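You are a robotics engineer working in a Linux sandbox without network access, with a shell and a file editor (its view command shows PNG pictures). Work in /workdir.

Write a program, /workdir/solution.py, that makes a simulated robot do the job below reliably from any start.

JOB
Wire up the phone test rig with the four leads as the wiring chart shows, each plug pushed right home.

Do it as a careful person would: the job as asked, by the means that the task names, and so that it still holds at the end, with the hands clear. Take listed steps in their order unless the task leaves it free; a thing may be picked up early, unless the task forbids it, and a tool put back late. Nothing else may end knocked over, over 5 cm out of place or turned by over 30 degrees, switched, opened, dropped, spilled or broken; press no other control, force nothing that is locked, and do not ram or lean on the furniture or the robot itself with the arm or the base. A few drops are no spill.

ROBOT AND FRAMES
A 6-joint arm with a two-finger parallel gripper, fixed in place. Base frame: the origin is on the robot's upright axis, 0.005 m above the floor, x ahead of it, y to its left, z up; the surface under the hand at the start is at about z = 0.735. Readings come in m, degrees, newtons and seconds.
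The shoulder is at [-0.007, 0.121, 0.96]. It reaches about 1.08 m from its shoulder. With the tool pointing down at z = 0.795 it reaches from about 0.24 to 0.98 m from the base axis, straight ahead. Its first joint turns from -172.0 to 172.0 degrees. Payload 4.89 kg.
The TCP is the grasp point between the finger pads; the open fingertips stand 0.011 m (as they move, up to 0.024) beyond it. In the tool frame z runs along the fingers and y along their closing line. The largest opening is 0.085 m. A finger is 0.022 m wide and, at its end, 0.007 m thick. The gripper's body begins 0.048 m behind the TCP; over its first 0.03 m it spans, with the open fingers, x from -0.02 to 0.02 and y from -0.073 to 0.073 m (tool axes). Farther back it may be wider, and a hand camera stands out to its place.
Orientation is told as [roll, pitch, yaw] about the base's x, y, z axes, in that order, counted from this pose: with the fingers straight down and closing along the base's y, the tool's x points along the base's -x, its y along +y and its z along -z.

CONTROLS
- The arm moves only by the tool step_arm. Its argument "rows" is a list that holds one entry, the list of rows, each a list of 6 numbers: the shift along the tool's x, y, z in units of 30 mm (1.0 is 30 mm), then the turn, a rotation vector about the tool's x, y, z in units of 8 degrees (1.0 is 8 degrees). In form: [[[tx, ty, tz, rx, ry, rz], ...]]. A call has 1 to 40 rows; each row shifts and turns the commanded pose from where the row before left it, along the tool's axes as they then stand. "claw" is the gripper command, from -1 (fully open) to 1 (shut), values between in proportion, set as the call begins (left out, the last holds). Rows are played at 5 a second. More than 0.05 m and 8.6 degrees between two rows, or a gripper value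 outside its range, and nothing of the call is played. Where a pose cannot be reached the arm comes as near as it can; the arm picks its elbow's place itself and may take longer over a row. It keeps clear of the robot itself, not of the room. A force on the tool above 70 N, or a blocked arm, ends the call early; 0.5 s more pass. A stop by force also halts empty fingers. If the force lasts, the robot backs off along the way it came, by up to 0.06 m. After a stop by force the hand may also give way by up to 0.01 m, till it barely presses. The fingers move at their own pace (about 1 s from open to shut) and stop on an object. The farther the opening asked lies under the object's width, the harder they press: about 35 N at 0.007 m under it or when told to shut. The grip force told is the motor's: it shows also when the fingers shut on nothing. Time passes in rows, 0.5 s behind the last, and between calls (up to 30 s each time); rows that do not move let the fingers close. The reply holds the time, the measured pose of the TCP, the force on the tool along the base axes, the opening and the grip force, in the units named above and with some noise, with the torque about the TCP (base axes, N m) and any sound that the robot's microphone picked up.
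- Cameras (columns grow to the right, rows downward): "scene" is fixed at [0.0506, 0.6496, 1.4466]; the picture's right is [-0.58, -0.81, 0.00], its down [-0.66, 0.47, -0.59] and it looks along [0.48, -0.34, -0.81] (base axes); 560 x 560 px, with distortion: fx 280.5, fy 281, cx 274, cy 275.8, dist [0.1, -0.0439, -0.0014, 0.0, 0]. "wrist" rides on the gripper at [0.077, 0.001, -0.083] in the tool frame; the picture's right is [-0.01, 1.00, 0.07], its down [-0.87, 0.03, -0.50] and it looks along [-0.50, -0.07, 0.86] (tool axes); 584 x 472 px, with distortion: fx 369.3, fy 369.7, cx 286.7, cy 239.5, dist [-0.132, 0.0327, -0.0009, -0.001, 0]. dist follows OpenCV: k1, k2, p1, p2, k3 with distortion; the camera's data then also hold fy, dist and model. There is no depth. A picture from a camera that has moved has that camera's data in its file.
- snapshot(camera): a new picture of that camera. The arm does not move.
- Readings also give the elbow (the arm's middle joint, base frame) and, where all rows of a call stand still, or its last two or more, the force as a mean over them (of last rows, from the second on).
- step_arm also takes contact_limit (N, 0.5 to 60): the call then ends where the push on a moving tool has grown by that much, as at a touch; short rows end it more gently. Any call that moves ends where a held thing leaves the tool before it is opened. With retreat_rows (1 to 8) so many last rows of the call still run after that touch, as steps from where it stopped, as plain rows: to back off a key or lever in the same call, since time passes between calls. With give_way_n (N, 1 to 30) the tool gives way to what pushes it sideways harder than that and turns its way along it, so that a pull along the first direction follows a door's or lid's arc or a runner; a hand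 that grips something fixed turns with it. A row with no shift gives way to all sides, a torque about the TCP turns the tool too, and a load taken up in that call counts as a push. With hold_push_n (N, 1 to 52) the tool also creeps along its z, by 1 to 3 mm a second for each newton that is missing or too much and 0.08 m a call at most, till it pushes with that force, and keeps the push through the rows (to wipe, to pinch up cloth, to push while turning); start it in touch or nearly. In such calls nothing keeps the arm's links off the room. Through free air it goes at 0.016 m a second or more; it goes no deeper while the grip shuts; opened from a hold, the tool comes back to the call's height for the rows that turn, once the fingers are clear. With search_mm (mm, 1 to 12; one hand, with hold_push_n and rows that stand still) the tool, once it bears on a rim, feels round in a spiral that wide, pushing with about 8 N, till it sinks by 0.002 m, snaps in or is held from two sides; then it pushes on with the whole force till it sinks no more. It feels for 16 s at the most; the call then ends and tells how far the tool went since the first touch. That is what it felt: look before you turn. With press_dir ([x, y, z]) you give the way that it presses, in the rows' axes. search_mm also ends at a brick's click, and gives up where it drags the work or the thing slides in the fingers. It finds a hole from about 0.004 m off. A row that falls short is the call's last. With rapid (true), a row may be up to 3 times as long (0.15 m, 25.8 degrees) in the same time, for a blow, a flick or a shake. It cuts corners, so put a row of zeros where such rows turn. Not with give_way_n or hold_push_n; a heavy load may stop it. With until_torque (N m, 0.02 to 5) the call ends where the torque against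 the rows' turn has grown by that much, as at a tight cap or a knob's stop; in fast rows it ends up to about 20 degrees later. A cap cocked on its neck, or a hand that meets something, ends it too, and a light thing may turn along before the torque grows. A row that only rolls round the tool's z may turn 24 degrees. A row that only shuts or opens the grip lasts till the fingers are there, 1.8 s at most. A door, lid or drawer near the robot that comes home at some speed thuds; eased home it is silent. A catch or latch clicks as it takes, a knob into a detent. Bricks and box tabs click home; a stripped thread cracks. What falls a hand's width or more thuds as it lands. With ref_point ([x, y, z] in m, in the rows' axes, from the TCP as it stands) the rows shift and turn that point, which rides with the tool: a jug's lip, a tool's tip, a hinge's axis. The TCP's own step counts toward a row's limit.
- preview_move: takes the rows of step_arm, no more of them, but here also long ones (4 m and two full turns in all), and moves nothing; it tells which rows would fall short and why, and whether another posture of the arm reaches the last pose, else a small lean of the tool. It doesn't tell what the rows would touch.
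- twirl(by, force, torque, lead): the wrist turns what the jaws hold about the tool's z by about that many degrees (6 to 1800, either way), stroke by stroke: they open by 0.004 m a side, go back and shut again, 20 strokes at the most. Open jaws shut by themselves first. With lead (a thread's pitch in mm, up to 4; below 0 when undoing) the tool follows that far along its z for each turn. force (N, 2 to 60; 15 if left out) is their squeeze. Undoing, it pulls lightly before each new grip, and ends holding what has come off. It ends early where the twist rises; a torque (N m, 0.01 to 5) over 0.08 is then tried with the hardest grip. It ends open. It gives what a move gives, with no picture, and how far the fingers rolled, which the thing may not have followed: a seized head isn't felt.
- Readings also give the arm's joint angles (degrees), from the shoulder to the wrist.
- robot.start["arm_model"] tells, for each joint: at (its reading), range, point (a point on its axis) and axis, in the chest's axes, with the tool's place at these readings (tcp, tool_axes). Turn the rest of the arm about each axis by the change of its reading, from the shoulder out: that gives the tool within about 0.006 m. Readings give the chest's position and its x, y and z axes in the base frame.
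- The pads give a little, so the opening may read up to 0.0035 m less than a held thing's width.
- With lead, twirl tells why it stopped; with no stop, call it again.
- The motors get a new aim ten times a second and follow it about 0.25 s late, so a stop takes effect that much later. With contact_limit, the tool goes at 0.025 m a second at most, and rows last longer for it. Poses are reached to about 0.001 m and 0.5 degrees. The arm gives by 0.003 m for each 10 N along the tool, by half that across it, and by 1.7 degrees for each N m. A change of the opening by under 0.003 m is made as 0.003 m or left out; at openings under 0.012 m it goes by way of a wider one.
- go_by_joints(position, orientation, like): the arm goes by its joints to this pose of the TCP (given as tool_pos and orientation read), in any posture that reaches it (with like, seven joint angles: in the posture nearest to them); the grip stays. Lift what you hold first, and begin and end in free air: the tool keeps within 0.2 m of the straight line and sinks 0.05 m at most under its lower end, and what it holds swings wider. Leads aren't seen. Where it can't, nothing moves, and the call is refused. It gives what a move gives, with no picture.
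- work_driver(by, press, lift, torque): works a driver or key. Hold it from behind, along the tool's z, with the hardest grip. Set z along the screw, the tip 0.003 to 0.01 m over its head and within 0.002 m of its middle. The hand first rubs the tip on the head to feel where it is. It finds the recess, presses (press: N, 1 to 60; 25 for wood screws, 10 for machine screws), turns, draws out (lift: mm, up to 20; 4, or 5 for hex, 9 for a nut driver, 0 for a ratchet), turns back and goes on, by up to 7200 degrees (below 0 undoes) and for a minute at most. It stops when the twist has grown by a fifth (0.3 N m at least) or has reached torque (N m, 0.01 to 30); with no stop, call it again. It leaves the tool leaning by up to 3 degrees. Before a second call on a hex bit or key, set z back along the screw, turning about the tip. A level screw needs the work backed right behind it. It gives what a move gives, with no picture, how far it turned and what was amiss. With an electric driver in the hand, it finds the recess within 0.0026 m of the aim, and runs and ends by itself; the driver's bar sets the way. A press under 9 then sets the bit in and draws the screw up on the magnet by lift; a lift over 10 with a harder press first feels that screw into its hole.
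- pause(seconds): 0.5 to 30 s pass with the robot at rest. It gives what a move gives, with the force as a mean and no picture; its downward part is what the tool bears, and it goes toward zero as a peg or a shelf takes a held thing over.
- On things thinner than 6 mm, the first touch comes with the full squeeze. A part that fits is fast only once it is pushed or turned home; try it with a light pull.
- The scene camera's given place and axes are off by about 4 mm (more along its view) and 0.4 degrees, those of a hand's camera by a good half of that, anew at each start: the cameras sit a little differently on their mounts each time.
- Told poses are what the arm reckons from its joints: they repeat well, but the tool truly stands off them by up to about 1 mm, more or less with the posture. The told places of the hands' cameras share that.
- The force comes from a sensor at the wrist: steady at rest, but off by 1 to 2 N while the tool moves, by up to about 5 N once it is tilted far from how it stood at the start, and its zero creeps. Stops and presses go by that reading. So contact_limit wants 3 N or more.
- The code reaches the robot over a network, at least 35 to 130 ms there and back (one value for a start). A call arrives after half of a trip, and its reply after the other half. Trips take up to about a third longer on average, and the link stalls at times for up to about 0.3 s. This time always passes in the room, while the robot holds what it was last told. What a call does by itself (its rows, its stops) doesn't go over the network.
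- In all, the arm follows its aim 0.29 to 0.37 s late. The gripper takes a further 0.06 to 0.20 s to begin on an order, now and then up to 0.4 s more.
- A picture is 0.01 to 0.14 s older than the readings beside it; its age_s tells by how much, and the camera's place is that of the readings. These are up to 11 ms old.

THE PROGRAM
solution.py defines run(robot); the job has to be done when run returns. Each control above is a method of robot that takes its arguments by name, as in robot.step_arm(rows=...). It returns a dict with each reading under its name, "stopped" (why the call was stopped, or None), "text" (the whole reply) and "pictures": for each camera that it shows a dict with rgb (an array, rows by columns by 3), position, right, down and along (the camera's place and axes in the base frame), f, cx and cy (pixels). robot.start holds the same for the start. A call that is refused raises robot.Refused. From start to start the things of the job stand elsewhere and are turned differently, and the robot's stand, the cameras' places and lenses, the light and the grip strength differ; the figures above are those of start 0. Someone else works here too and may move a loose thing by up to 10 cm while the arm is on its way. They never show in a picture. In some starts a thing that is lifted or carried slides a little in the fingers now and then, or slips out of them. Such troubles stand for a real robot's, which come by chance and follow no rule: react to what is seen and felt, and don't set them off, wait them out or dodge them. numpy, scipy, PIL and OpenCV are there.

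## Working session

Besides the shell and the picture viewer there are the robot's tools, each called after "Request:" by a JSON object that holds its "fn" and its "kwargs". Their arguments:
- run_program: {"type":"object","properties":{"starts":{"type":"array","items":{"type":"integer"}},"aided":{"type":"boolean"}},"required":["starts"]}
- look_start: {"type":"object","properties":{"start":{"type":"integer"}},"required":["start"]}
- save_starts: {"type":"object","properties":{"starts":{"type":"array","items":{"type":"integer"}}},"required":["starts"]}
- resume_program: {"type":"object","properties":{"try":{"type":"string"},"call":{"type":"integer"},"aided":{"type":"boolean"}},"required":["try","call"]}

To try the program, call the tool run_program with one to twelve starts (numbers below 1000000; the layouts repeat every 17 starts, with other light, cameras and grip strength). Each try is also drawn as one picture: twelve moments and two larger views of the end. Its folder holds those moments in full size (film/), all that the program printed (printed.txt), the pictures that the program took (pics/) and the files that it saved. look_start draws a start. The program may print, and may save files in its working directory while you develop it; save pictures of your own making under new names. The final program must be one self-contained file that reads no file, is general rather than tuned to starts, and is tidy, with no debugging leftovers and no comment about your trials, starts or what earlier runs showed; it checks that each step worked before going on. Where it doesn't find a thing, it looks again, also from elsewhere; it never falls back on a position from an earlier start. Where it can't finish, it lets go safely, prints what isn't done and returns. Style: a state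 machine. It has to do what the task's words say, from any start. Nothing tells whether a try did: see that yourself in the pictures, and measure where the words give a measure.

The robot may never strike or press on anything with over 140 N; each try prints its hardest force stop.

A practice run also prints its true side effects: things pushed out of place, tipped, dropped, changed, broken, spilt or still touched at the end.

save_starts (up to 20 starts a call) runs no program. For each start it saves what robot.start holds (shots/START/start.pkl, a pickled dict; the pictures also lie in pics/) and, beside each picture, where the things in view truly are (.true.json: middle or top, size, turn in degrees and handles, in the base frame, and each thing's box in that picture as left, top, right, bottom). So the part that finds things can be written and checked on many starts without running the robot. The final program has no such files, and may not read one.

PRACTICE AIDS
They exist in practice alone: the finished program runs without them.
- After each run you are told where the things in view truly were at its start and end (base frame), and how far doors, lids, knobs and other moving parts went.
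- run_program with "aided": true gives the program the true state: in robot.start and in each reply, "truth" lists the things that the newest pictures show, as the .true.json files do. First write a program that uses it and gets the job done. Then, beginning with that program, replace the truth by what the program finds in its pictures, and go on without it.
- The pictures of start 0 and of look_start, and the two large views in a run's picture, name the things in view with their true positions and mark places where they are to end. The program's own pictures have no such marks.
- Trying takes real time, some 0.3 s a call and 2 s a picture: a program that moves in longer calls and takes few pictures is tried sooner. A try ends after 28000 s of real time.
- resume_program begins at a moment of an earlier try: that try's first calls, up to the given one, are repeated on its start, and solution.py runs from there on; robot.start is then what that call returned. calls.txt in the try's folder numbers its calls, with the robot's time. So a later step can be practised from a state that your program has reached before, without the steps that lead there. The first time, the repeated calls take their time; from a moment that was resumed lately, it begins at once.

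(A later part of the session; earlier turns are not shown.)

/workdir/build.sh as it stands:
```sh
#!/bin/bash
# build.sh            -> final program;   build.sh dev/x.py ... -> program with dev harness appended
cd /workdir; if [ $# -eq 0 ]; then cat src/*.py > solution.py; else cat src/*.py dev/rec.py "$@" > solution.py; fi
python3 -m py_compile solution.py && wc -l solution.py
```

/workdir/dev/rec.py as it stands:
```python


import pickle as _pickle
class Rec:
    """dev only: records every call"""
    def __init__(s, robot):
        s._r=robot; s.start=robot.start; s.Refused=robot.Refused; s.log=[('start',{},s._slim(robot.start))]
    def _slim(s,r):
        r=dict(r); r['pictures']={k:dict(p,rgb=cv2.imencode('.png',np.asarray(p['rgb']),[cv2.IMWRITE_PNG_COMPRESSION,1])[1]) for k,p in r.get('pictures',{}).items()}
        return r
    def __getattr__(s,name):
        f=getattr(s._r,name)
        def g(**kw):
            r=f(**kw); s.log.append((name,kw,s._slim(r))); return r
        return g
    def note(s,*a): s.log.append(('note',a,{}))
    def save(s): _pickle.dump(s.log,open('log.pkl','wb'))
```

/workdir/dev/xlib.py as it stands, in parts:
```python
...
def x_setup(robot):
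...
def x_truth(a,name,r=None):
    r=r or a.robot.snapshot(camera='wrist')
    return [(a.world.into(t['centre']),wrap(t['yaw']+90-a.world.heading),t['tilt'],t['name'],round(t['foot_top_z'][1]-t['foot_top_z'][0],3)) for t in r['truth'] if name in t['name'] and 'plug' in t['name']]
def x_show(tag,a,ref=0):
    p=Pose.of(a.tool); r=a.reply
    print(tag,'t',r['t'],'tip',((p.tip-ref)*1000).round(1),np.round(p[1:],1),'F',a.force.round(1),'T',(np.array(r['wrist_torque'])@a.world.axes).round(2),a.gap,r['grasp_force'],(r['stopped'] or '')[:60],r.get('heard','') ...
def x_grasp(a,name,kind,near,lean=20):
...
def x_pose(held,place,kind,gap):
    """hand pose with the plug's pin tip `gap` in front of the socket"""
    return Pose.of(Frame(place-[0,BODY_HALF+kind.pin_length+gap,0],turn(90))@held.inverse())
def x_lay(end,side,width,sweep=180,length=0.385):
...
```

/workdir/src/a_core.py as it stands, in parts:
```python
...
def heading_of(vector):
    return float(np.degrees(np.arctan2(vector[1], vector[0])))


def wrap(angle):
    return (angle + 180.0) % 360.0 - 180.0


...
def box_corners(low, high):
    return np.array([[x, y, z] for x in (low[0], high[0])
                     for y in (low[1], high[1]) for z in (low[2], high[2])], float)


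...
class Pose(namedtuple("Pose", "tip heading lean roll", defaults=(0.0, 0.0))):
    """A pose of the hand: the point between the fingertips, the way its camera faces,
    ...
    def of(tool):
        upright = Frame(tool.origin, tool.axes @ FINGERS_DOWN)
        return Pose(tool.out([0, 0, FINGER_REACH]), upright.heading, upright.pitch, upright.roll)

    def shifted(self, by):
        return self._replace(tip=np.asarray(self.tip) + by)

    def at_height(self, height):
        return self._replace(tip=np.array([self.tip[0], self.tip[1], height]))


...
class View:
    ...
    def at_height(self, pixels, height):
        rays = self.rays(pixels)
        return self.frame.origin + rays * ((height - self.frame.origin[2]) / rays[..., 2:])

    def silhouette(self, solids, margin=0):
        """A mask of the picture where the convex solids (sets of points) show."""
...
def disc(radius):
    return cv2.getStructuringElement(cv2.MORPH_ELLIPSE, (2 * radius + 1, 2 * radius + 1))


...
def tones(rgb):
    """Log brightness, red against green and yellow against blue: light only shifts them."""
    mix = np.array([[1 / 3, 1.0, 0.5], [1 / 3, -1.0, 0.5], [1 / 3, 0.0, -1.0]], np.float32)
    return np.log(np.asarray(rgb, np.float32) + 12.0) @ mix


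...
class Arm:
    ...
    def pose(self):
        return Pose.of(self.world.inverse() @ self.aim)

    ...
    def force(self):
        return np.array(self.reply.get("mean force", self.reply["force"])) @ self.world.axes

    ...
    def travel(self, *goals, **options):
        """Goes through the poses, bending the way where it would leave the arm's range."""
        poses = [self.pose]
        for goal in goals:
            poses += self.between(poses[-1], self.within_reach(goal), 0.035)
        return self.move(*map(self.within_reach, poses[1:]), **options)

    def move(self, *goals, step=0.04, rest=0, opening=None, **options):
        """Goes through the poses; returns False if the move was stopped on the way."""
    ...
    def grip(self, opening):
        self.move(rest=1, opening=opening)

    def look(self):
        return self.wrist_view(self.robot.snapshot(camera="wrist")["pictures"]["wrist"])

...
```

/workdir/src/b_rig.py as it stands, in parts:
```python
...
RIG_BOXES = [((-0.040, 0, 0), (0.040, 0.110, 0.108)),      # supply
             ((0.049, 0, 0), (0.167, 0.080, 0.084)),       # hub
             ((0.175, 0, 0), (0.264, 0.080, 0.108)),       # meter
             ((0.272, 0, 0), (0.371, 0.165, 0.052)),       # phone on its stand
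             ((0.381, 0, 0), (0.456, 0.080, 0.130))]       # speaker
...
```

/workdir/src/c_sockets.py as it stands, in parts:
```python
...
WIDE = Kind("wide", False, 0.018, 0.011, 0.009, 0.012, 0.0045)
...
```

Request:
{"fn": "run_program", "kwargs": {"starts": [3,6,14,7], "aided": true}}

```text
start 3: the program ran to its end; ended at 545 s after 193 calls; force stops 0; side effects: rig black lead a on the floor; rig black lead b on the floor; picture: runs/009_start3/film.png
truly, at the start (base frame, m): black lead middle [0.156, 0.668, 0.744]; black barrel plug middle [0.193, 0.766, 0.747], turned -39.0 degrees; black barrel plug middle [0.221, 0.747, 0.747], turned -25.0 degrees; orange lead middle [0.253, 0.686, 0.744]; orange wide plug middle [0.293, 0.784, 0.747], turned -39.0 degrees; orange slim plug middle [0.348, 0.74, 0.746], turned -52.0 degrees; white lead middle [0.778, 0.221, 0.744]; green lead middle [0.683, 0.161, 0.744]; green jack plug middle [0.665, 0.265, 0.746], turned 15.0 degrees; green jack plug middle [0.682, 0.263, 0.746], turned 23.0 degrees
truly, at the end (base frame, m): orange lead middle [0.535, 0.225, 0.755]; orange wide plug middle [0.637, 0.099, 0.75], turned -112.0 degrees; white lead middle [0.778, 0.221, 0.744]; white wide plug middle [0.793, 0.342, 0.747], turned -34.0 degrees; white slim plug middle [0.879, 0.26, 0.746], turned -24.0 degrees; green lead middle [0.683, 0.161, 0.744]; green jack plug middle [0.682, 0.263, 0.746], turned 23.0 degrees
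PLUG black barrel [-0.1952  0.0077  0.0068] 106.86219735048002 90 0.012
table t 31.9 tip [-194.2    4.9    4.2] [106.7  20.   -0. ] F [ 1.  -0.3 -0.1] T [0.11 0.16 0.07] 0.0264 0.0 stopped in row 13: the force on the tool changed by as much    
shut t 34.2 tip [-194.3    4.9    5.4] [107.2  20.    0.1] F [ 0.9  0.3 -1.1] T [0.02 0.16 0.08] 0.0121 22.6    
LAY black 1 0.09 180 hang [ -52.   -8. -323.] 7 end [ -87. -106.    7.] 103 90 0.013
LAY black -1 0.09 180 hang [ 3.  0. 13.] 93 end [ -1. -42.  42.] 90 93 0.015
LAY black 1 0.14 180 hang [ -64.    6. -323.] 7 end [  89. -117.    7.] 1 90 0.013
LAY black -1 0.14 180 hang [ 4.  1. 12.] 95 end [ -1. -42.  42.] 90 95 0.017
LAY black 1 0.14 135 hang [ -55.    0. -325.] 8 end [  1. -43.  42.] 89 99 0.021
LAY black -1 0.14 135 hang [ -49.   -0. -326.] 9 end [ -1. -43.  42.] 88 102 0.023
LAY black 1 0.08 135 hang [ -67.    6. -325.] 12 end [  0. -42.  41.] 88 105 0.025
LAY black -1 0.08 135 hang [ -69.   -3. -323.] 8 end [  0. -42.  41.] 87 108 0.028
LAY black 1 0.1 90 hang [ -68.   -2. -326.] 9 end [ -1. -42.  40.] 87 108 0.027
LAY black -1 0.1 90 hang [ -62.   -2. -331.] 7 end [  0. -42.  40.] 83 110 0.03
PLUG orange wide [-0.1663  0.0838  0.0068] 92.86219735048002 90 0.011
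table t 294.6 tip [-166.3   81.4    3.9] [93.  19.9  0.1] F [0.6 0.8 0.8] T [-0.07  0.07  0.05] 0.0325 0.1 stopped in row 13: the force on the tool changed by as much    
shut t 297.0 tip [-166.    80.5    5.2] [92.7 20.1 -0.2] F [ 0.5  0.1 -0.2] T [0.04 0.05 0.03] 0.018 23.1    
LAY orange 1 0.09 180 hang [ -64.   -1. -314.] 1 end [  0. -41.  42.] 90 90 0.011
LAY orange -1 0.09 180 hang [ -54.    2. -316.] 3 end [  0. -41.  42.] 90 90 0.011
LAY orange 1 0.14 180 hang [ 2. -2. 11.] 90 end [  0. -42.  41.] 91 90 0.011
LAY orange -1 0.14 180 hang [ -80.  -17. -314.] 4 end [ -0. -44.  41.] 90 90 0.012
LAY orange 1 0.14 135 hang [ 3. -1. 11.] 90 end [ -1. -43.  41.] 91 93 0.014
LAY orange -1 0.14 135 hang [ 2.  0. 11.] 97 end [ -1. -43.  41.] 90 97 0.016
LAY orange 1 0.08 135 hang [ -51.    5. -323.] 3 end [  0. -42.  40.] 90 101 0.019
LAY orange -1 0.08 135 hang [ -72.  -20. -324.] 4 end [ -1. -41.  39.] 90 101 0.019
LAY orange 1 0.1 90 hang [ -46.  -13. -321.] 5 end [ -1. -42.  40.] 90 101 0.019
LAY orange -1 0.1 90 hang [ 1.  1. 10.] 101 end [  0. -41.  40.] 90 101 0.02

start 6: the program ran to its end; ended at 551 s after 193 calls; force stops 0; side effects: none; picture: runs/009_start6/film.png
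truly, at the start (base frame, m): black lead middle [0.228, 0.548, 0.735]; orange lead middle [0.329, 0.518, 0.735]; white lead middle [0.782, 0.149, 0.736]; white wide plug middle [0.853, 0.233, 0.738], turned -52.0 degrees; white slim plug middle [0.871, 0.192, 0.737], turned -45.0 degrees; green lead middle [0.856, 0.174, 0.735]
truly, at the end (base frame, m): black lead middle [0.648, 0.173, 0.739]; black barrel plug middle [0.687, 0.011, 0.739], turned -145.0 degrees; black barrel plug middle [0.552, 0.312, 0.739], turned 40.0 degrees; orange lead middle [0.638, 0.144, 0.744]; orange wide plug middle [0.721, -0.002, 0.742], turned -144.0 degrees; orange slim plug middle [0.507, 0.248, 0.737], turned 50.0 degrees; white lead middle [0.782, 0.149, 0.736]; white wide plug middle [0.853, 0.233, 0.738], turned -52.0 degrees; white slim plug middle [0.871, 0.192, 0.737], turned -45.0 degrees; green lead middle [0.856, 0.174, 0.735]
PLUG black barrel [-0.2263 -0.039   0.0063] 102.74764233316773 90 0.013
table t 32.4 tip [-225.8  -41.9    4.1] [102.9  19.9  -0.2] F [0.4 0.2 1.5] T [-0.08  0.03  0.04] 0.0257 0.0 stopped in row 12: the force on the tool changed by as much    
shut t 35.2 tip [-225.8  -41.8    5.5] [102.3  20.1   0.3] F [-0.   0.2  1.1] T [-0.05 -0.02  0.01] 0.0119 83.0    
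LAY black 1 0.09 180 hang [ 1.  1. 11.] 90 end [129. -99.   7.] 62 90 0.013
LAY black -1 0.09 180 hang [ -74.   -7. -316.] 5 end [-100. -118.    7.] 173 90 0.013
LAY black 1 0.14 180 hang [ -76.   -6. -316.] 5 end [170. -79.   7.] 59 90 0.013
LAY black -1 0.14 180 hang [ -75.  -10. -316.] 6 end [-154. -109.    7.] -44 91 0.017
LAY black 1 0.14 135 hang [ 1.  0. 12.] 90 end [ 177. -126.    7.] 43 90 0.013
LAY black -1 0.14 135 hang [ -74.  -13. -316.] 6 end [-204. -134.    9.] -41 79 0.024
LAY black 1 0.08 135 hang [ 1.  0. 12.] 90 end [ 145. -138.    7.] 45 90 0.015
LAY black -1 0.08 135 hang [ -73.   -9. -313.] 7 end [-163. -138.    9.] -173 79 0.026
LAY black 1 0.1 90 hang [ 1. -0. 12.] 90 end [   2. -225. -179.] -12 4 0.046
LAY black -1 0.1 90 hang [ -64.   -4. -315.] 6 end [  -2. -230. -179.] -14 4 0.047
PLUG orange wide [-0.1314  0.0064  0.0063] 97.74764233316773 90 0.011
table t 298.5 tip [-130.9    3.4    3.8] [97.8 20.   0. ] F [ 0.2 -0.4  1.8] T [-0.08  0.04  0.04] 0.0317 0.1 stopped in row 13: the force on the tool changed by as much    
shut t 301.2 tip [-130.8    3.6    4.7] [97.8 20.   0.1] F [ 0.3 -0.2  1.3] T [-0.05  0.06  0.04] 0.0182 82.9    
LAY orange 1 0.09 180 hang [ 1.  1. 11.] 90 end [ 124. -102.    6.] 57 88 0.011
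LAY orange -1 0.09 180 hang [ -85.  -24. -310.] 4 end [ -77. -144.    5.] 154 90 0.01
LAY orange 1 0.14 180 hang [ 1. -0. 11.] 90 end [193. -77.   6.] 45 85 0.013
LAY orange -1 0.14 180 hang [ -79.  -23. -311.] 3 end [-186. -105.    5.] -44 90 0.01
LAY orange 1 0.14 135 hang [ 1.  1. 12.] 90 end [ 165. -129.    5.] 37 90 0.009
LAY orange -1 0.14 135 hang [ -83.  -31. -309.] 5 end [-249. -224.    5.] -162 90 0.009
LAY orange 1 0.08 135 hang [ -42.  -10. -313.] 5 end [ 139. -148.    5.] 33 90 0.009
LAY orange -1 0.08 135 hang [ -81.  -21. -310.] 3 end [-199. -159.    5.] -12 90 0.01
LAY orange 1 0.1 90 hang [ -70.  -10. -308.] 1 end [   4. -232. -173.] -14 3 0.043
LAY orange -1 0.1 90 hang [ -81.  -13. -310.] 2 end [   3. -233. -172.] -13 3 0.044

start 14: the program ran to its end; ended at 504 s after 193 calls; force stops 0; side effects: rig black lead a was dropped, not set down; picture: runs/009_start14/film.png
truly, at the start (base frame, m): black lead middle [0.307, 0.624, 0.734]; black barrel plug middle [0.381, 0.643, 0.737], turned -88.0 degrees; black barrel plug middle [0.404, 0.69, 0.737], turned -55.0 degrees; orange lead middle [0.287, 0.383, 0.734]; orange wide plug middle [0.276, 0.488, 0.737], turned 1.0 degrees; orange slim plug middle [0.329, 0.48, 0.736], turned -17.0 degrees; white lead middle [0.864, 0.015, 0.732]; white wide plug middle [0.864, 0.129, 0.737], turned -10.0 degrees; white slim plug middle [0.882, 0.096, 0.736], turned 23.0 degrees; green lead middle [0.747, 0.121, 0.734]; green jack plug middle [0.824, 0.189, 0.736], turned -82.0 degrees
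truly, at the end (base frame, m): black lead middle [0.378, 0.252, 0.735]; black barrel plug middle [0.467, 0.288, 0.739], turned -91.0 degrees; black barrel plug middle [0.49, 0.202, 0.737], turned -105.0 degrees; orange lead middle [0.514, 0.048, 0.746]; orange wide plug middle [0.581, -0.09, 0.74], turned -109.0 degrees; orange slim plug middle [0.407, 0.163, 0.736], turned 47.0 degrees; white lead middle [0.864, 0.015, 0.732]; white wide plug middle [0.864, 0.129, 0.737], turned -10.0 degrees; white slim plug middle [0.882, 0.096, 0.736], turned 23.0 degrees; green lead middle [0.747, 0.121, 0.734]
PLUG black barrel [-0.1434  0.1305  0.0057] 51.33987916431076 89 0.013
table t 32.2 tip [-144.8  128.4    7.4] [51.3 20.   0.2] F [0.8 0.9 1. ] T [-0.02  0.12  0.01] 0.0265 0.1 stopped in row 9: the force on the tool changed by as much a   
shut t 34.6 tip [-146.   128.1    8.5] [51.3 20.   0.2] F [ 0.7  0.7 -0.6] T [0.03 0.1  0.01] 0.0115 28.8    
LAY black 1 0.09 180 hang [ -78.    5. -318.] 4 end [125. -94.   6.] 48 90 0.012
LAY black -1 0.09 180 hang [ 103.  104. -346.] 90 end [ 56. -83.   6.] 30 90 0.012
LAY black 1 0.14 180 hang [  56.  -64. -346.] 90 end [ 56. -83.   6.] 30 90 0.012
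LAY black -1 0.14 180 hang [ 141.  136. -346.] 90 end [ 56. -83.   6.] 30 90 0.012
LAY black 1 0.14 135 hang [  26. -123. -346.] 90 end [ 56. -83.   6.] 30 90 0.012
LAY black -1 0.14 135 hang [ 112.  195. -346.] 90 end [ 56. -83.   6.] 30 90 0.012
LAY black 1 0.08 135 hang [  13.  -98. -346.] 90 end [ 56. -83.   6.] 30 90 0.012
LAY black -1 0.08 135 hang [  98.  170. -346.] 90 end [ 56. -83.   6.] 30 90 0.012
LAY black 1 0.1 90 hang [  87. -157. -346.] 90 end [ 56. -83.   6.] 30 90 0.012
LAY black -1 0.1 90 hang [ 199.  157. -346.] 90 end [ 56. -83.   6.] 30 90 0.012
PLUG orange wide [-0.0946 -0.0499  0.0057] 140.3398791643108 90 0.011
table t 274.6 tip [-92.3 -51.6   3.3] [140.5  20.1  -0.3] F [-0.6 -0.2  0.7] T [ 0.01 -0.03  0.02] 0.032 0.0 stopped in row 12: the force on the tool changed by as much    
shut t 277.2 tip [-92.2 -52.    5. ] [140.2  20.    0.4] F [-1.  -0.3  0.4] T [ 0.04 -0.1   0.  ] 0.018 28.9    
LAY orange 1 0.09 180 hang [ -54.  -21. -306.] 8 end [ 113. -110.    5.] 48 90 0.009
LAY orange -1 0.09 180 hang [ -77.   -5. -307.] 3 end [-118. -116.    6.] 163 85 0.012
LAY orange 1 0.14 180 hang [ -75.   -6. -313.] 3 end [ 160. -100.    5.] 47 90 0.009
LAY orange -1 0.14 180 hang [ 3. -1.  9.] 97 end [-164.  -95.    6.] -59 90 0.011
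LAY orange 1 0.14 135 hang [ -40.  -23. -243.] 9 end [ 188. -112.   79.] 46 6 0.044
LAY orange -1 0.14 135 hang [ -73.  -10. -313.] 4 end [-219. -162.    8.] -18 78 0.017
LAY orange 1 0.08 135 hang [ -74.   -3. -308.] 3 end [ 177. -105.   21.] -6 22 0.045
LAY orange -1 0.08 135 hang [ -71.   -2. -315.] 4 end [-161. -174.   10.] -159 83 0.022
LAY orange 1 0.1 90 hang [ -79.    4. -308.] 5 end [   1. -226. -173.] -12 1 0.042
LAY orange -1 0.1 90 hang [ -43.   88. -316.] 9 end [-181. -191.    6.] -17 84 0.013

start 7: the program ran to its end; ended at 556 s after 193 calls; force stops 0; side effects: none; picture: runs/009_start7/film.png
truly, at the start (base frame, m): black lead middle [0.456, 0.709, 0.752]; black barrel plug middle [0.515, 0.801, 0.755], turned -56.0 degrees; black barrel plug middle [0.573, 0.719, 0.755], turned -76.0 degrees; orange lead middle [0.319, 0.568, 0.751]; orange wide plug middle [0.377, 0.655, 0.754], turned -71.0 degrees; orange slim plug middle [0.439, 0.57, 0.753], turned -78.0 degrees; white lead middle [0.885, 0.111, 0.751]; white wide plug middle [0.958, 0.185, 0.754], turned -82.0 degrees; green jack plug middle [0.877, 0.258, 0.754], turned 0.0 degrees; green jack plug middle [0.948, 0.246, 0.754], turned -17.0 degrees
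truly, at the end (base frame, m): black lead middle [0.631, 0.128, 0.757]; black barrel plug middle [0.675, -0.024, 0.755], turned -145.0 degrees; black barrel plug middle [0.513, 0.238, 0.755], turned 48.0 degrees; orange lead middle [0.628, 0.11, 0.755]; orange wide plug middle [0.702, -0.036, 0.758], turned -148.0 degrees; orange slim plug middle [0.5, 0.213, 0.753], turned 62.0 degrees; white lead middle [0.885, 0.111, 0.751]; white wide plug middle [0.958, 0.185, 0.754], turned -82.0 degrees; white slim plug middle [0.984, 0.139, 0.753], turned -47.0 degrees; green lead middle [0.89, 0.149, 0.755]; green jack plug middle [0.877, 0.258, 0.754], turned 0.0 degrees; green jack plug middle [0.948, 0.246, 0.754], turned -17.0 degrees
PLUG black barrel [-0.1975  0.2335  0.0056] 81.69753575953723 90 0.012
table t 34.0 tip [-198.3  230.1    2.9] [81.5 19.7  0.2] F [0.8 0.9 0.9] T [-0.07  0.12  0.05] 0.0262 0.0 stopped in row 14: the force on the tool changed by as much    
shut t 36.9 tip [-197.4  231.5    3.9] [81.9 20.2 -0.1] F [0.4 0.6 0.3] T [-0.09  0.05  0.02] 0.0119 90.6    
LAY black 1 0.09 180 hang [ -37.  -24. -323.] 7 end [ 98. -74.   5.] 78 90 0.013
LAY black -1 0.09 180 hang [ 3.  0. 11.] 90 end [-101. -106.    5.] 159 90 0.013
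LAY black 1 0.14 180 hang [ -78.   12. -322.] 4 end [142. -72.   5.] 70 90 0.013
LAY black -1 0.14 180 hang [ 3. -0. 11.] 90 end [-153.  -95.    5.] -54 90 0.017
LAY black 1 0.14 135 hang [ -73.   13. -323.] 3 end [ 163. -128.    5.] 46 90 0.012
LAY black -1 0.14 135 hang [ 3.  0. 11.] 90 end [-145. -149.    5.] -27 90 0.016
LAY black 1 0.08 135 hang [ -80.   10. -323.] 3 end [ 132. -125.    5.] 54 90 0.013
LAY black -1 0.08 135 hang [ -72.  -19. -324.] 2 end [-119. -111.    5.] 163 88 0.018
LAY black 1 0.1 90 hang [ -99.  -11. -317.] 7 end [   4. -232. -182.] -8 0 0.046
LAY black -1 0.1 90 hang [ 2. -0. 10.] 90 end [ -0. -43.  38.] 90 90 0.013
PLUG orange wide [-0.1822  0.0336  0.0045] 66.69753575953726 90 0.011
table t 301.5 tip [-183.4   31.4    2.2] [66.7 20.   0.2] F [1.1 1.3 1.4] T [-0.2   0.13  0.04] 0.0325 0.0 stopped in row 13: the force on the tool changed by as much    
shut t 304.3 tip [-183.5   31.3    3.5] [66.9 20.3 -0.2] F [1.2 1.  1.1] T [-0.13  0.14  0.05] 0.0178 90.6    
LAY orange 1 0.09 180 hang [ -74.   -4. -315.] 1 end [137. -84.   4.] 66 88 0.01
LAY orange -1 0.09 180 hang [ 2. -0. 11.] 90 end [-113. -112.    6.] -150 90 0.014
LAY orange 1 0.14 180 hang [ -98.   21. -313.] 8 end [183. -73.   4.] 58 87 0.012
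LAY orange -1 0.14 180 hang [ 2. -0. 11.] 90 end [-193. -100.    3.] -52 90 0.009
LAY orange 1 0.14 135 hang [ -60.   -7. -317.] 1 end [ 176. -127.    3.] 45 90 0.009
LAY orange -1 0.14 135 hang [ 1.  1. 11.] 90 end [-277. -182.    3.] -176 90 0.009
LAY orange 1 0.08 135 hang [ -81.  -17. -314.] 4 end [ 156. -135.    3.] 45 90 0.009
LAY orange -1 0.08 135 hang [ 2. -1. 11.] 90 end [-258. -151.    3.] -171 90 0.009
LAY orange 1 0.1 90 hang [ -59.   -8. -313.] 2 end [   1. -235. -175.] -9 2 0.043
LAY orange -1 0.1 90 hang [ 2.  1. 11.] 90 end [ -2. -44.  38.] 90 90 0.011
```

```bash
cd /workdir && grep -h LAY runs/009_*/printed.txt | sed -e 's/  */ /g' -e 's/LAY //' -e 's/\. / /g' -e 's/\.\]/]/g' | sort -s -k1,4
```

```text
black -1 0.08 135 hang [ 98 170 -346] 90 end [ 56 -83 6] 30 90 0.012
black -1 0.08 135 hang [ -69 -3 -323] 8 end [ 0 -42 41] 87 108 0.028
black -1 0.08 135 hang [ -73 -9 -313] 7 end [-163 -138 9] -173 79 0.026
black -1 0.08 135 hang [ -72 -19 -324] 2 end [-119 -111 5] 163 88 0.018
black -1 0.09 180 hang [ 103 104 -346] 90 end [ 56 -83 6] 30 90 0.012
black -1 0.09 180 hang [ 3 0 13] 93 end [ -1 -42 42] 90 93 0.015
black -1 0.09 180 hang [ -74 -7 -316] 5 end [-100 -118 7] 173 90 0.013
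black -1 0.09 180 hang [ 3 0 11] 90 end [-101 -106 5] 159 90 0.013
black -1 0.1 90 hang [ 199 157 -346] 90 end [ 56 -83 6] 30 90 0.012
black -1 0.1 90 hang [ -62 -2 -331] 7 end [ 0 -42 40] 83 110 0.03
black -1 0.1 90 hang [ -64 -4 -315] 6 end [ -2 -230 -179] -14 4 0.047
black -1 0.1 90 hang [ 2 -0 10] 90 end [ -0 -43 38] 90 90 0.013
black -1 0.14 135 hang [ 112 195 -346] 90 end [ 56 -83 6] 30 90 0.012
black -1 0.14 135 hang [ -49 -0 -326] 9 end [ -1 -43 42] 88 102 0.023
black -1 0.14 135 hang [ -74 -13 -316] 6 end [-204 -134 9] -41 79 0.024
black -1 0.14 135 hang [ 3 0 11] 90 end [-145 -149 5] -27 90 0.016
black -1 0.14 180 hang [ 141 136 -346] 90 end [ 56 -83 6] 30 90 0.012
black -1 0.14 180 hang [ 4 1 12] 95 end [ -1 -42 42] 90 95 0.017
black -1 0.14 180 hang [ -75 -10 -316] 6 end [-154 -109 7] -44 91 0.017
black -1 0.14 180 hang [ 3 -0 11] 90 end [-153 -95 5] -54 90 0.017
black 1 0.08 135 hang [ 13 -98 -346] 90 end [ 56 -83 6] 30 90 0.012
black 1 0.08 135 hang [ -67 6 -325] 12 end [ 0 -42 41] 88 105 0.025
black 1 0.08 135 hang [ 1 0 12] 90 end [ 145 -138 7] 45 90 0.015
black 1 0.08 135 hang [ -80 10 -323] 3 end [ 132 -125 5] 54 90 0.013
black 1 0.09 180 hang [ -78 5 -318] 4 end [125 -94 6] 48 90 0.012
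black 1 0.09 180 hang [ -52 -8 -323] 7 end [ -87 -106 7] 103 90 0.013
black 1 0.09 180 hang [ 1 1 11] 90 end [129 -99 7] 62 90 0.013
black 1 0.09 180 hang [ -37 -24 -323] 7 end [ 98 -74 5] 78 90 0.013
black 1 0.1 90 hang [ 87 -157 -346] 90 end [ 56 -83 6] 30 90 0.012
black 1 0.1 90 hang [ -68 -2 -326] 9 end [ -1 -42 40] 87 108 0.027
black 1 0.1 90 hang [ 1 -0 12] 90 end [ 2 -225 -179] -12 4 0.046
black 1 0.1 90 hang [ -99 -11 -317] 7 end [ 4 -232 -182] -8 0 0.046
black 1 0.14 135 hang [ 26 -123 -346] 90 end [ 56 -83 6] 30 90 0.012
black 1 0.14 135 hang [ -55 0 -325] 8 end [ 1 -43 42] 89 99 0.021
black 1 0.14 135 hang [ 1 0 12] 90 end [ 177 -126 7] 43 90 0.013
black 1 0.14 135 hang [ -73 13 -323] 3 end [ 163 -128 5] 46 90 0.012
black 1 0.14 180 hang [ 56 -64 -346] 90 end [ 56 -83 6] 30 90 0.012
black 1 0.14 180 hang [ -64 6 -323] 7 end [ 89 -117 7] 1 90 0.013
black 1 0.14 180 hang [ -76 -6 -316] 5 end [170 -79 7] 59 90 0.013
black 1 0.14 180 hang [ -78 12 -322] 4 end [142 -72 5] 70 90 0.013
orange -1 0.08 135 hang [ -71 -2 -315] 4 end [-161 -174 10] -159 83 0.022
orange -1 0.08 135 hang [ -72 -20 -324] 4 end [ -1 -41 39] 90 101 0.019
orange -1 0.08 135 hang [ -81 -21 -310] 3 end [-199 -159 5] -12 90 0.01
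orange -1 0.08 135 hang [ 2 -1 11] 90 end [-258 -151 3] -171 90 0.009
orange -1 0.09 180 hang [ -77 -5 -307] 3 end [-118 -116 6] 163 85 0.012
orange -1 0.09 180 hang [ -54 2 -316] 3 end [ 0 -41 42] 90 90 0.011
orange -1 0.09 180 hang [ -85 -24 -310] 4 end [ -77 -144 5] 154 90 0.01
orange -1 0.09 180 hang [ 2 -0 11] 90 end [-113 -112 6] -150 90 0.014
orange -1 0.1 90 hang [ -43 88 -316] 9 end [-181 -191 6] -17 84 0.013
orange -1 0.1 90 hang [ 1 1 10] 101 end [ 0 -41 40] 90 101 0.02
orange -1 0.1 90 hang [ -81 -13 -310] 2 end [ 3 -233 -172] -13 3 0.044
orange -1 0.1 90 hang [ 2 1 11] 90 end [ -2 -44 38] 90 90 0.011
orange -1 0.14 135 hang [ -73 -10 -313] 4 end [-219 -162 8] -18 78 0.017
orange -1 0.14 135 hang [ 2 0 11] 97 end [ -1 -43 41] 90 97 0.016
orange -1 0.14 135 hang [ -83 -31 -309] 5 end [-249 -224 5] -162 90 0.009
orange -1 0.14 135 hang [ 1 1 11] 90 end [-277 -182 3] -176 90 0.009
orange -1 0.14 180 hang [ 3 -1 9] 97 end [-164 -95 6] -59 90 0.011
orange -1 0.14 180 hang [ -80 -17 -314] 4 end [ -0 -44 41] 90 90 0.012
orange -1 0.14 180 hang [ -79 -23 -311] 3 end [-186 -105 5] -44 90 0.01
orange -1 0.14 180 hang [ 2 -0 11] 90 end [-193 -100 3] -52 90 0.009
orange 1 0.08 135 hang [ -74 -3 -308] 3 end [ 177 -105 21] -6 22 0.045
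orange 1 0.08 135 hang [ -51 5 -323] 3 end [ 0 -42 40] 90 101 0.019
orange 1 0.08 135 hang [ -42 -10 -313] 5 end [ 139 -148 5] 33 90 0.009
orange 1 0.08 135 hang [ -81 -17 -314] 4 end [ 156 -135 3] 45 90 0.009
orange 1 0.09 180 hang [ -54 -21 -306] 8 end [ 113 -110 5] 48 90 0.009
orange 1 0.09 180 hang [ -64 -1 -314] 1 end [ 0 -41 42] 90 90 0.011
orange 1 0.09 180 hang [ 1 1 11] 90 end [ 124 -102 6] 57 88 0.011
orange 1 0.09 180 hang [ -74 -4 -315] 1 end [137 -84 4] 66 88 0.01
orange 1 0.1 90 hang [ -79 4 -308] 5 end [ 1 -226 -173] -12 1 0.042
orange 1 0.1 90 hang [ -46 -13 -321] 5 end [ -1 -42 40] 90 101 0.019
orange 1 0.1 90 hang [ -70 -10 -308] 1 end [ 4 -232 -173] -14 3 0.043
orange 1 0.1 90 hang [ -59 -8 -313] 2 end [ 1 -235 -175] -9 2 0.043
orange 1 0.14 135 hang [ -40 -23 -243] 9 end [ 188 -112 79] 46 6 0.044
orange 1 0.14 135 hang [ 3 -1 11] 90 end [ -1 -43 41] 91 93 0.014
orange 1 0.14 135 hang [ 1 1 12] 90 end [ 165 -129 5] 37 90 0.009
orange 1 0.14 135 hang [ -60 -7 -317] 1 end [ 176 -127 3] 45 90 0.009
orange 1 0.14 180 hang [ -75 -6 -313] 3 end [ 160 -100 5] 47 90 0.009
orange 1 0.14 180 hang [ 2 -2 11] 90 end [ 0 -42 41] 91 90 0.011
orange 1 0.14 180 hang [ 1 -0 11] 90 end [193 -77 6] 45 85 0.013
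orange 1 0.14 180 hang [ -98 21 -313] 8 end [183 -73 4] 58 87 0.012
```

```bash
cd /workdir
cat >> dev/xlib.py <<'EOF'
def run(robot):
    import sys,traceback
    robot=Rec(robot); old=sys.stdout; sys.stdout=open('out.txt','w')
    try: go(robot)
    except Exception: traceback.print_exc(file=old)
    finally: sys.stdout.close(); sys.stdout=old; robot.save()
EOF
cat > dev/x3.py <<'EOF'
def cable_mid(a,col,near):
    a.travel(a.pose.at_height(.2),Pose(np.r_[near[0],near[1]+.03,.2],90,0),opening=.085)
    v=a.look(); ts=x_truth(a,col); D=tones(v.rgb)-tones(cv2.medianBlur(v.rgb,61))
    m={'orange':D[...,2]>.4,'black':(D[...,0]<-.6)&(abs(D[...,2])<.25)}[col]&v.clear&~v.silhouette([box_corners(*b) for b in RIG_BOXES],12)
    m=cv2.morphologyEx(m.astype(np.uint8),cv2.MORPH_OPEN,disc(1))
    P=v.at_height(np.argwhere(m)[:,::-1],.003); P=P[(P[:,0]>-.235)&(P[:,1]>-.225)]
    d=np.min([np.linalg.norm(P-t[0],axis=1) for t in ts],0); P=P[d<.2]; d=d[d<.2]
    p=P[d.argmax()]; Q=P[np.linalg.norm(P-p,axis=1)<.012]; c=Q.mean(0); h=heading_of(np.linalg.svd(Q-c)[2][0])
    out=heading_of(np.mean([t[0] for t in ts],0)-c)
    print(' plugs',[(t[3].split()[1],(t[0]*1000).round().tolist(),round(t[1]),t[2],t[4]) for t in ts],'mid',c.round(3),round(h),round(out))
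    return c,h,out
def fetch(a,col,near,u,flip=0):
    c,h,out=cable_mid(a,col,near)
    if wrap(h-out)>0: h=wrap(h+180)
    g=Pose(c,h,0); a.travel(g.at_height(.16),g.at_height(.03),opening=.024); a.move(g.at_height(.007),step=.01)
    a.move(g.at_height(-.004),step=.001,contact_limit=4); z=Pose.of(a.tool).tip[2]
    a.move(g.at_height(z+.0012)); a.grip(0); gap=a.gap
    a.travel(g.at_height(.3),step=.02); a.look()
    H=h+wrap(90-out)+180*flip
    v0=-.09 if not flip else -.04
    a.travel(Pose(np.array([u,v0,.3]),H),Pose(np.array([u,v0,.2]),H),rest=6)
    print(' gap',gap,a.gap,'hang',[(((t[0]-a.pose.tip)*1000).round().tolist(),t[2]) for t in x_truth(a,col)])
    a.travel(*[Pose(np.array([u,v,w]),H) for v,w in ((v0,.18),(-.15,.13),(-.19,.07),(-.205,.004+z))],step=.012)
    a.grip(.02); a.travel(a.pose.at_height(.1))
def go(robot):
    a,S=x_setup(robot)
    fetch(a,'black',(-.16,0),.2)
    for k in range(3): fetch(a,'black',(.2,-.12),.2)
    fetch(a,'black',(.2,-.12),.33); cable_mid(a,'black',(.33,-.12))
    fetch(a,'orange',(-.1,-.05),.12)
    for k in range(3): fetch(a,'orange',(.12,-.12),.12)
    fetch(a,'orange',(.12,-.12),.12,1); cable_mid(a,'orange',(.12,-.12))
    held=x_grasp(a,'orange wide',WIDE,np.array([.15,-.08]),14); place=S['HUB FAST']; kind=WIDE
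    p0=x_pose(held,place,kind,0)
    a.travel(x_pose(held,place,kind,0.02),x_pose(held,place,kind,0.002),step=.01); a.look()
    for k in range(24):
        a.move(a.pose.shifted([0,.001,0]),rest=2); x_show('  push',a,p0.tip)
        if a.force[1]<-28: break
    print(x_truth(a,'orange')); a.grip(.026); a.travel(a.pose.at_height(.2))
EOF
./build.sh dev/xlib.py dev/x3.py
```

```text
749 solution.py
```

Request:
{"fn": "run_program", "kwargs": {"starts": [3,6,14], "aided": true}}

```text
start 3: the program ran to its end; ended at 404 s after 218 calls; force stops 0; side effects: none; picture: runs/010_start3/film.png
truly, at the start (base frame, m): black lead middle [0.156, 0.668, 0.744]; black barrel plug middle [0.193, 0.766, 0.747], turned -39.0 degrees; black barrel plug middle [0.221, 0.747, 0.747], turned -25.0 degrees; orange lead middle [0.253, 0.686, 0.744]; orange wide plug middle [0.293, 0.784, 0.747], turned -39.0 degrees; orange slim plug middle [0.348, 0.74, 0.746], turned -52.0 degrees; white lead middle [0.778, 0.221, 0.744]; green lead middle [0.683, 0.161, 0.744]; green jack plug middle [0.665, 0.265, 0.746], turned 15.0 degrees; green jack plug middle [0.682, 0.263, 0.746], turned 23.0 degrees
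truly, at the end (base frame, m): black lead middle [0.508, 0.288, 0.745]; black barrel plug middle [0.555, 0.379, 0.747], turned -63.0 degrees; black barrel plug middle [0.567, 0.356, 0.747], turned -5.0 degrees; orange lead middle [0.359, 0.427, 0.764]; orange wide plug middle [0.462, 0.464, 0.747], turned 138.0 degrees; orange slim plug middle [0.385, 0.533, 0.746], turned 139.0 degrees; white lead middle [0.778, 0.221, 0.744]; green lead middle [0.683, 0.161, 0.744]; wiring chart middle [0.764, 0.671, 0.874], turned -26.0 degrees

start 6: the program ran to its end; ended at 447 s after 218 calls; force stops 0; side effects: none; picture: runs/010_start6/film.png
truly, at the start (base frame, m): black lead middle [0.228, 0.548, 0.735]; orange lead middle [0.329, 0.518, 0.735]; white lead middle [0.782, 0.149, 0.736]; white wide plug middle [0.853, 0.233, 0.738], turned -52.0 degrees; white slim plug middle [0.871, 0.192, 0.737], turned -45.0 degrees; green lead middle [0.856, 0.174, 0.735]
truly, at the end (base frame, m): black lead middle [0.589, 0.164, 0.736]; black barrel plug middle [0.625, 0.245, 0.738], turned -39.0 degrees; black barrel plug middle [0.648, 0.264, 0.738], turned -20.0 degrees; orange lead middle [0.494, 0.322, 0.754]; orange wide plug middle [0.555, 0.407, 0.773], turned -45.0 degrees; orange slim plug middle [0.478, 0.416, 0.742], turned 10.0 degrees; white lead middle [0.782, 0.149, 0.736]; white wide plug middle [0.853, 0.233, 0.738], turned -52.0 degrees; white slim plug middle [0.871, 0.192, 0.737], turned -45.0 degrees; green lead middle [0.856, 0.174, 0.735]; wiring chart middle [0.812, 0.653, 0.871], turned -58.0 degrees

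start 14: the program ran to its end; ended at 375 s after 194 calls; force stops 1, the hardest at 105 N; side effects: rig orange lead is still touched; picture: runs/010_start14/film.png
truly, at the start (base frame, m): black lead middle [0.307, 0.624, 0.734]; black barrel plug middle [0.381, 0.643, 0.737], turned -88.0 degrees; black barrel plug middle [0.404, 0.69, 0.737], turned -55.0 degrees; orange lead middle [0.287, 0.383, 0.734]; orange wide plug middle [0.276, 0.488, 0.737], turned 1.0 degrees; orange slim plug middle [0.329, 0.48, 0.736], turned -17.0 degrees; white lead middle [0.864, 0.015, 0.732]; white wide plug middle [0.864, 0.129, 0.737], turned -10.0 degrees; white slim plug middle [0.882, 0.096, 0.736], turned 23.0 degrees; green lead middle [0.747, 0.121, 0.734]; green jack plug middle [0.824, 0.189, 0.736], turned -82.0 degrees
truly, at the end (base frame, m): black lead middle [0.479, 0.111, 0.735]; black barrel plug middle [0.516, 0.19, 0.737], turned -59.0 degrees; black barrel plug middle [0.592, 0.163, 0.738], turned -48.0 degrees; orange lead middle [0.438, 0.33, 0.919]; orange wide plug middle [0.456, 0.361, 0.896], turned 52.0 degrees; orange slim plug middle [0.405, 0.342, 0.792], turned 143.0 degrees; white wide plug middle [0.864, 0.129, 0.737], turned -10.0 degrees; green lead middle [0.747, 0.121, 0.734]; green jack plug middle [0.824, 0.189, 0.736], turned -82.0 degrees; wiring chart middle [0.834, 0.499, 0.857], turned -36.0 degrees
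```

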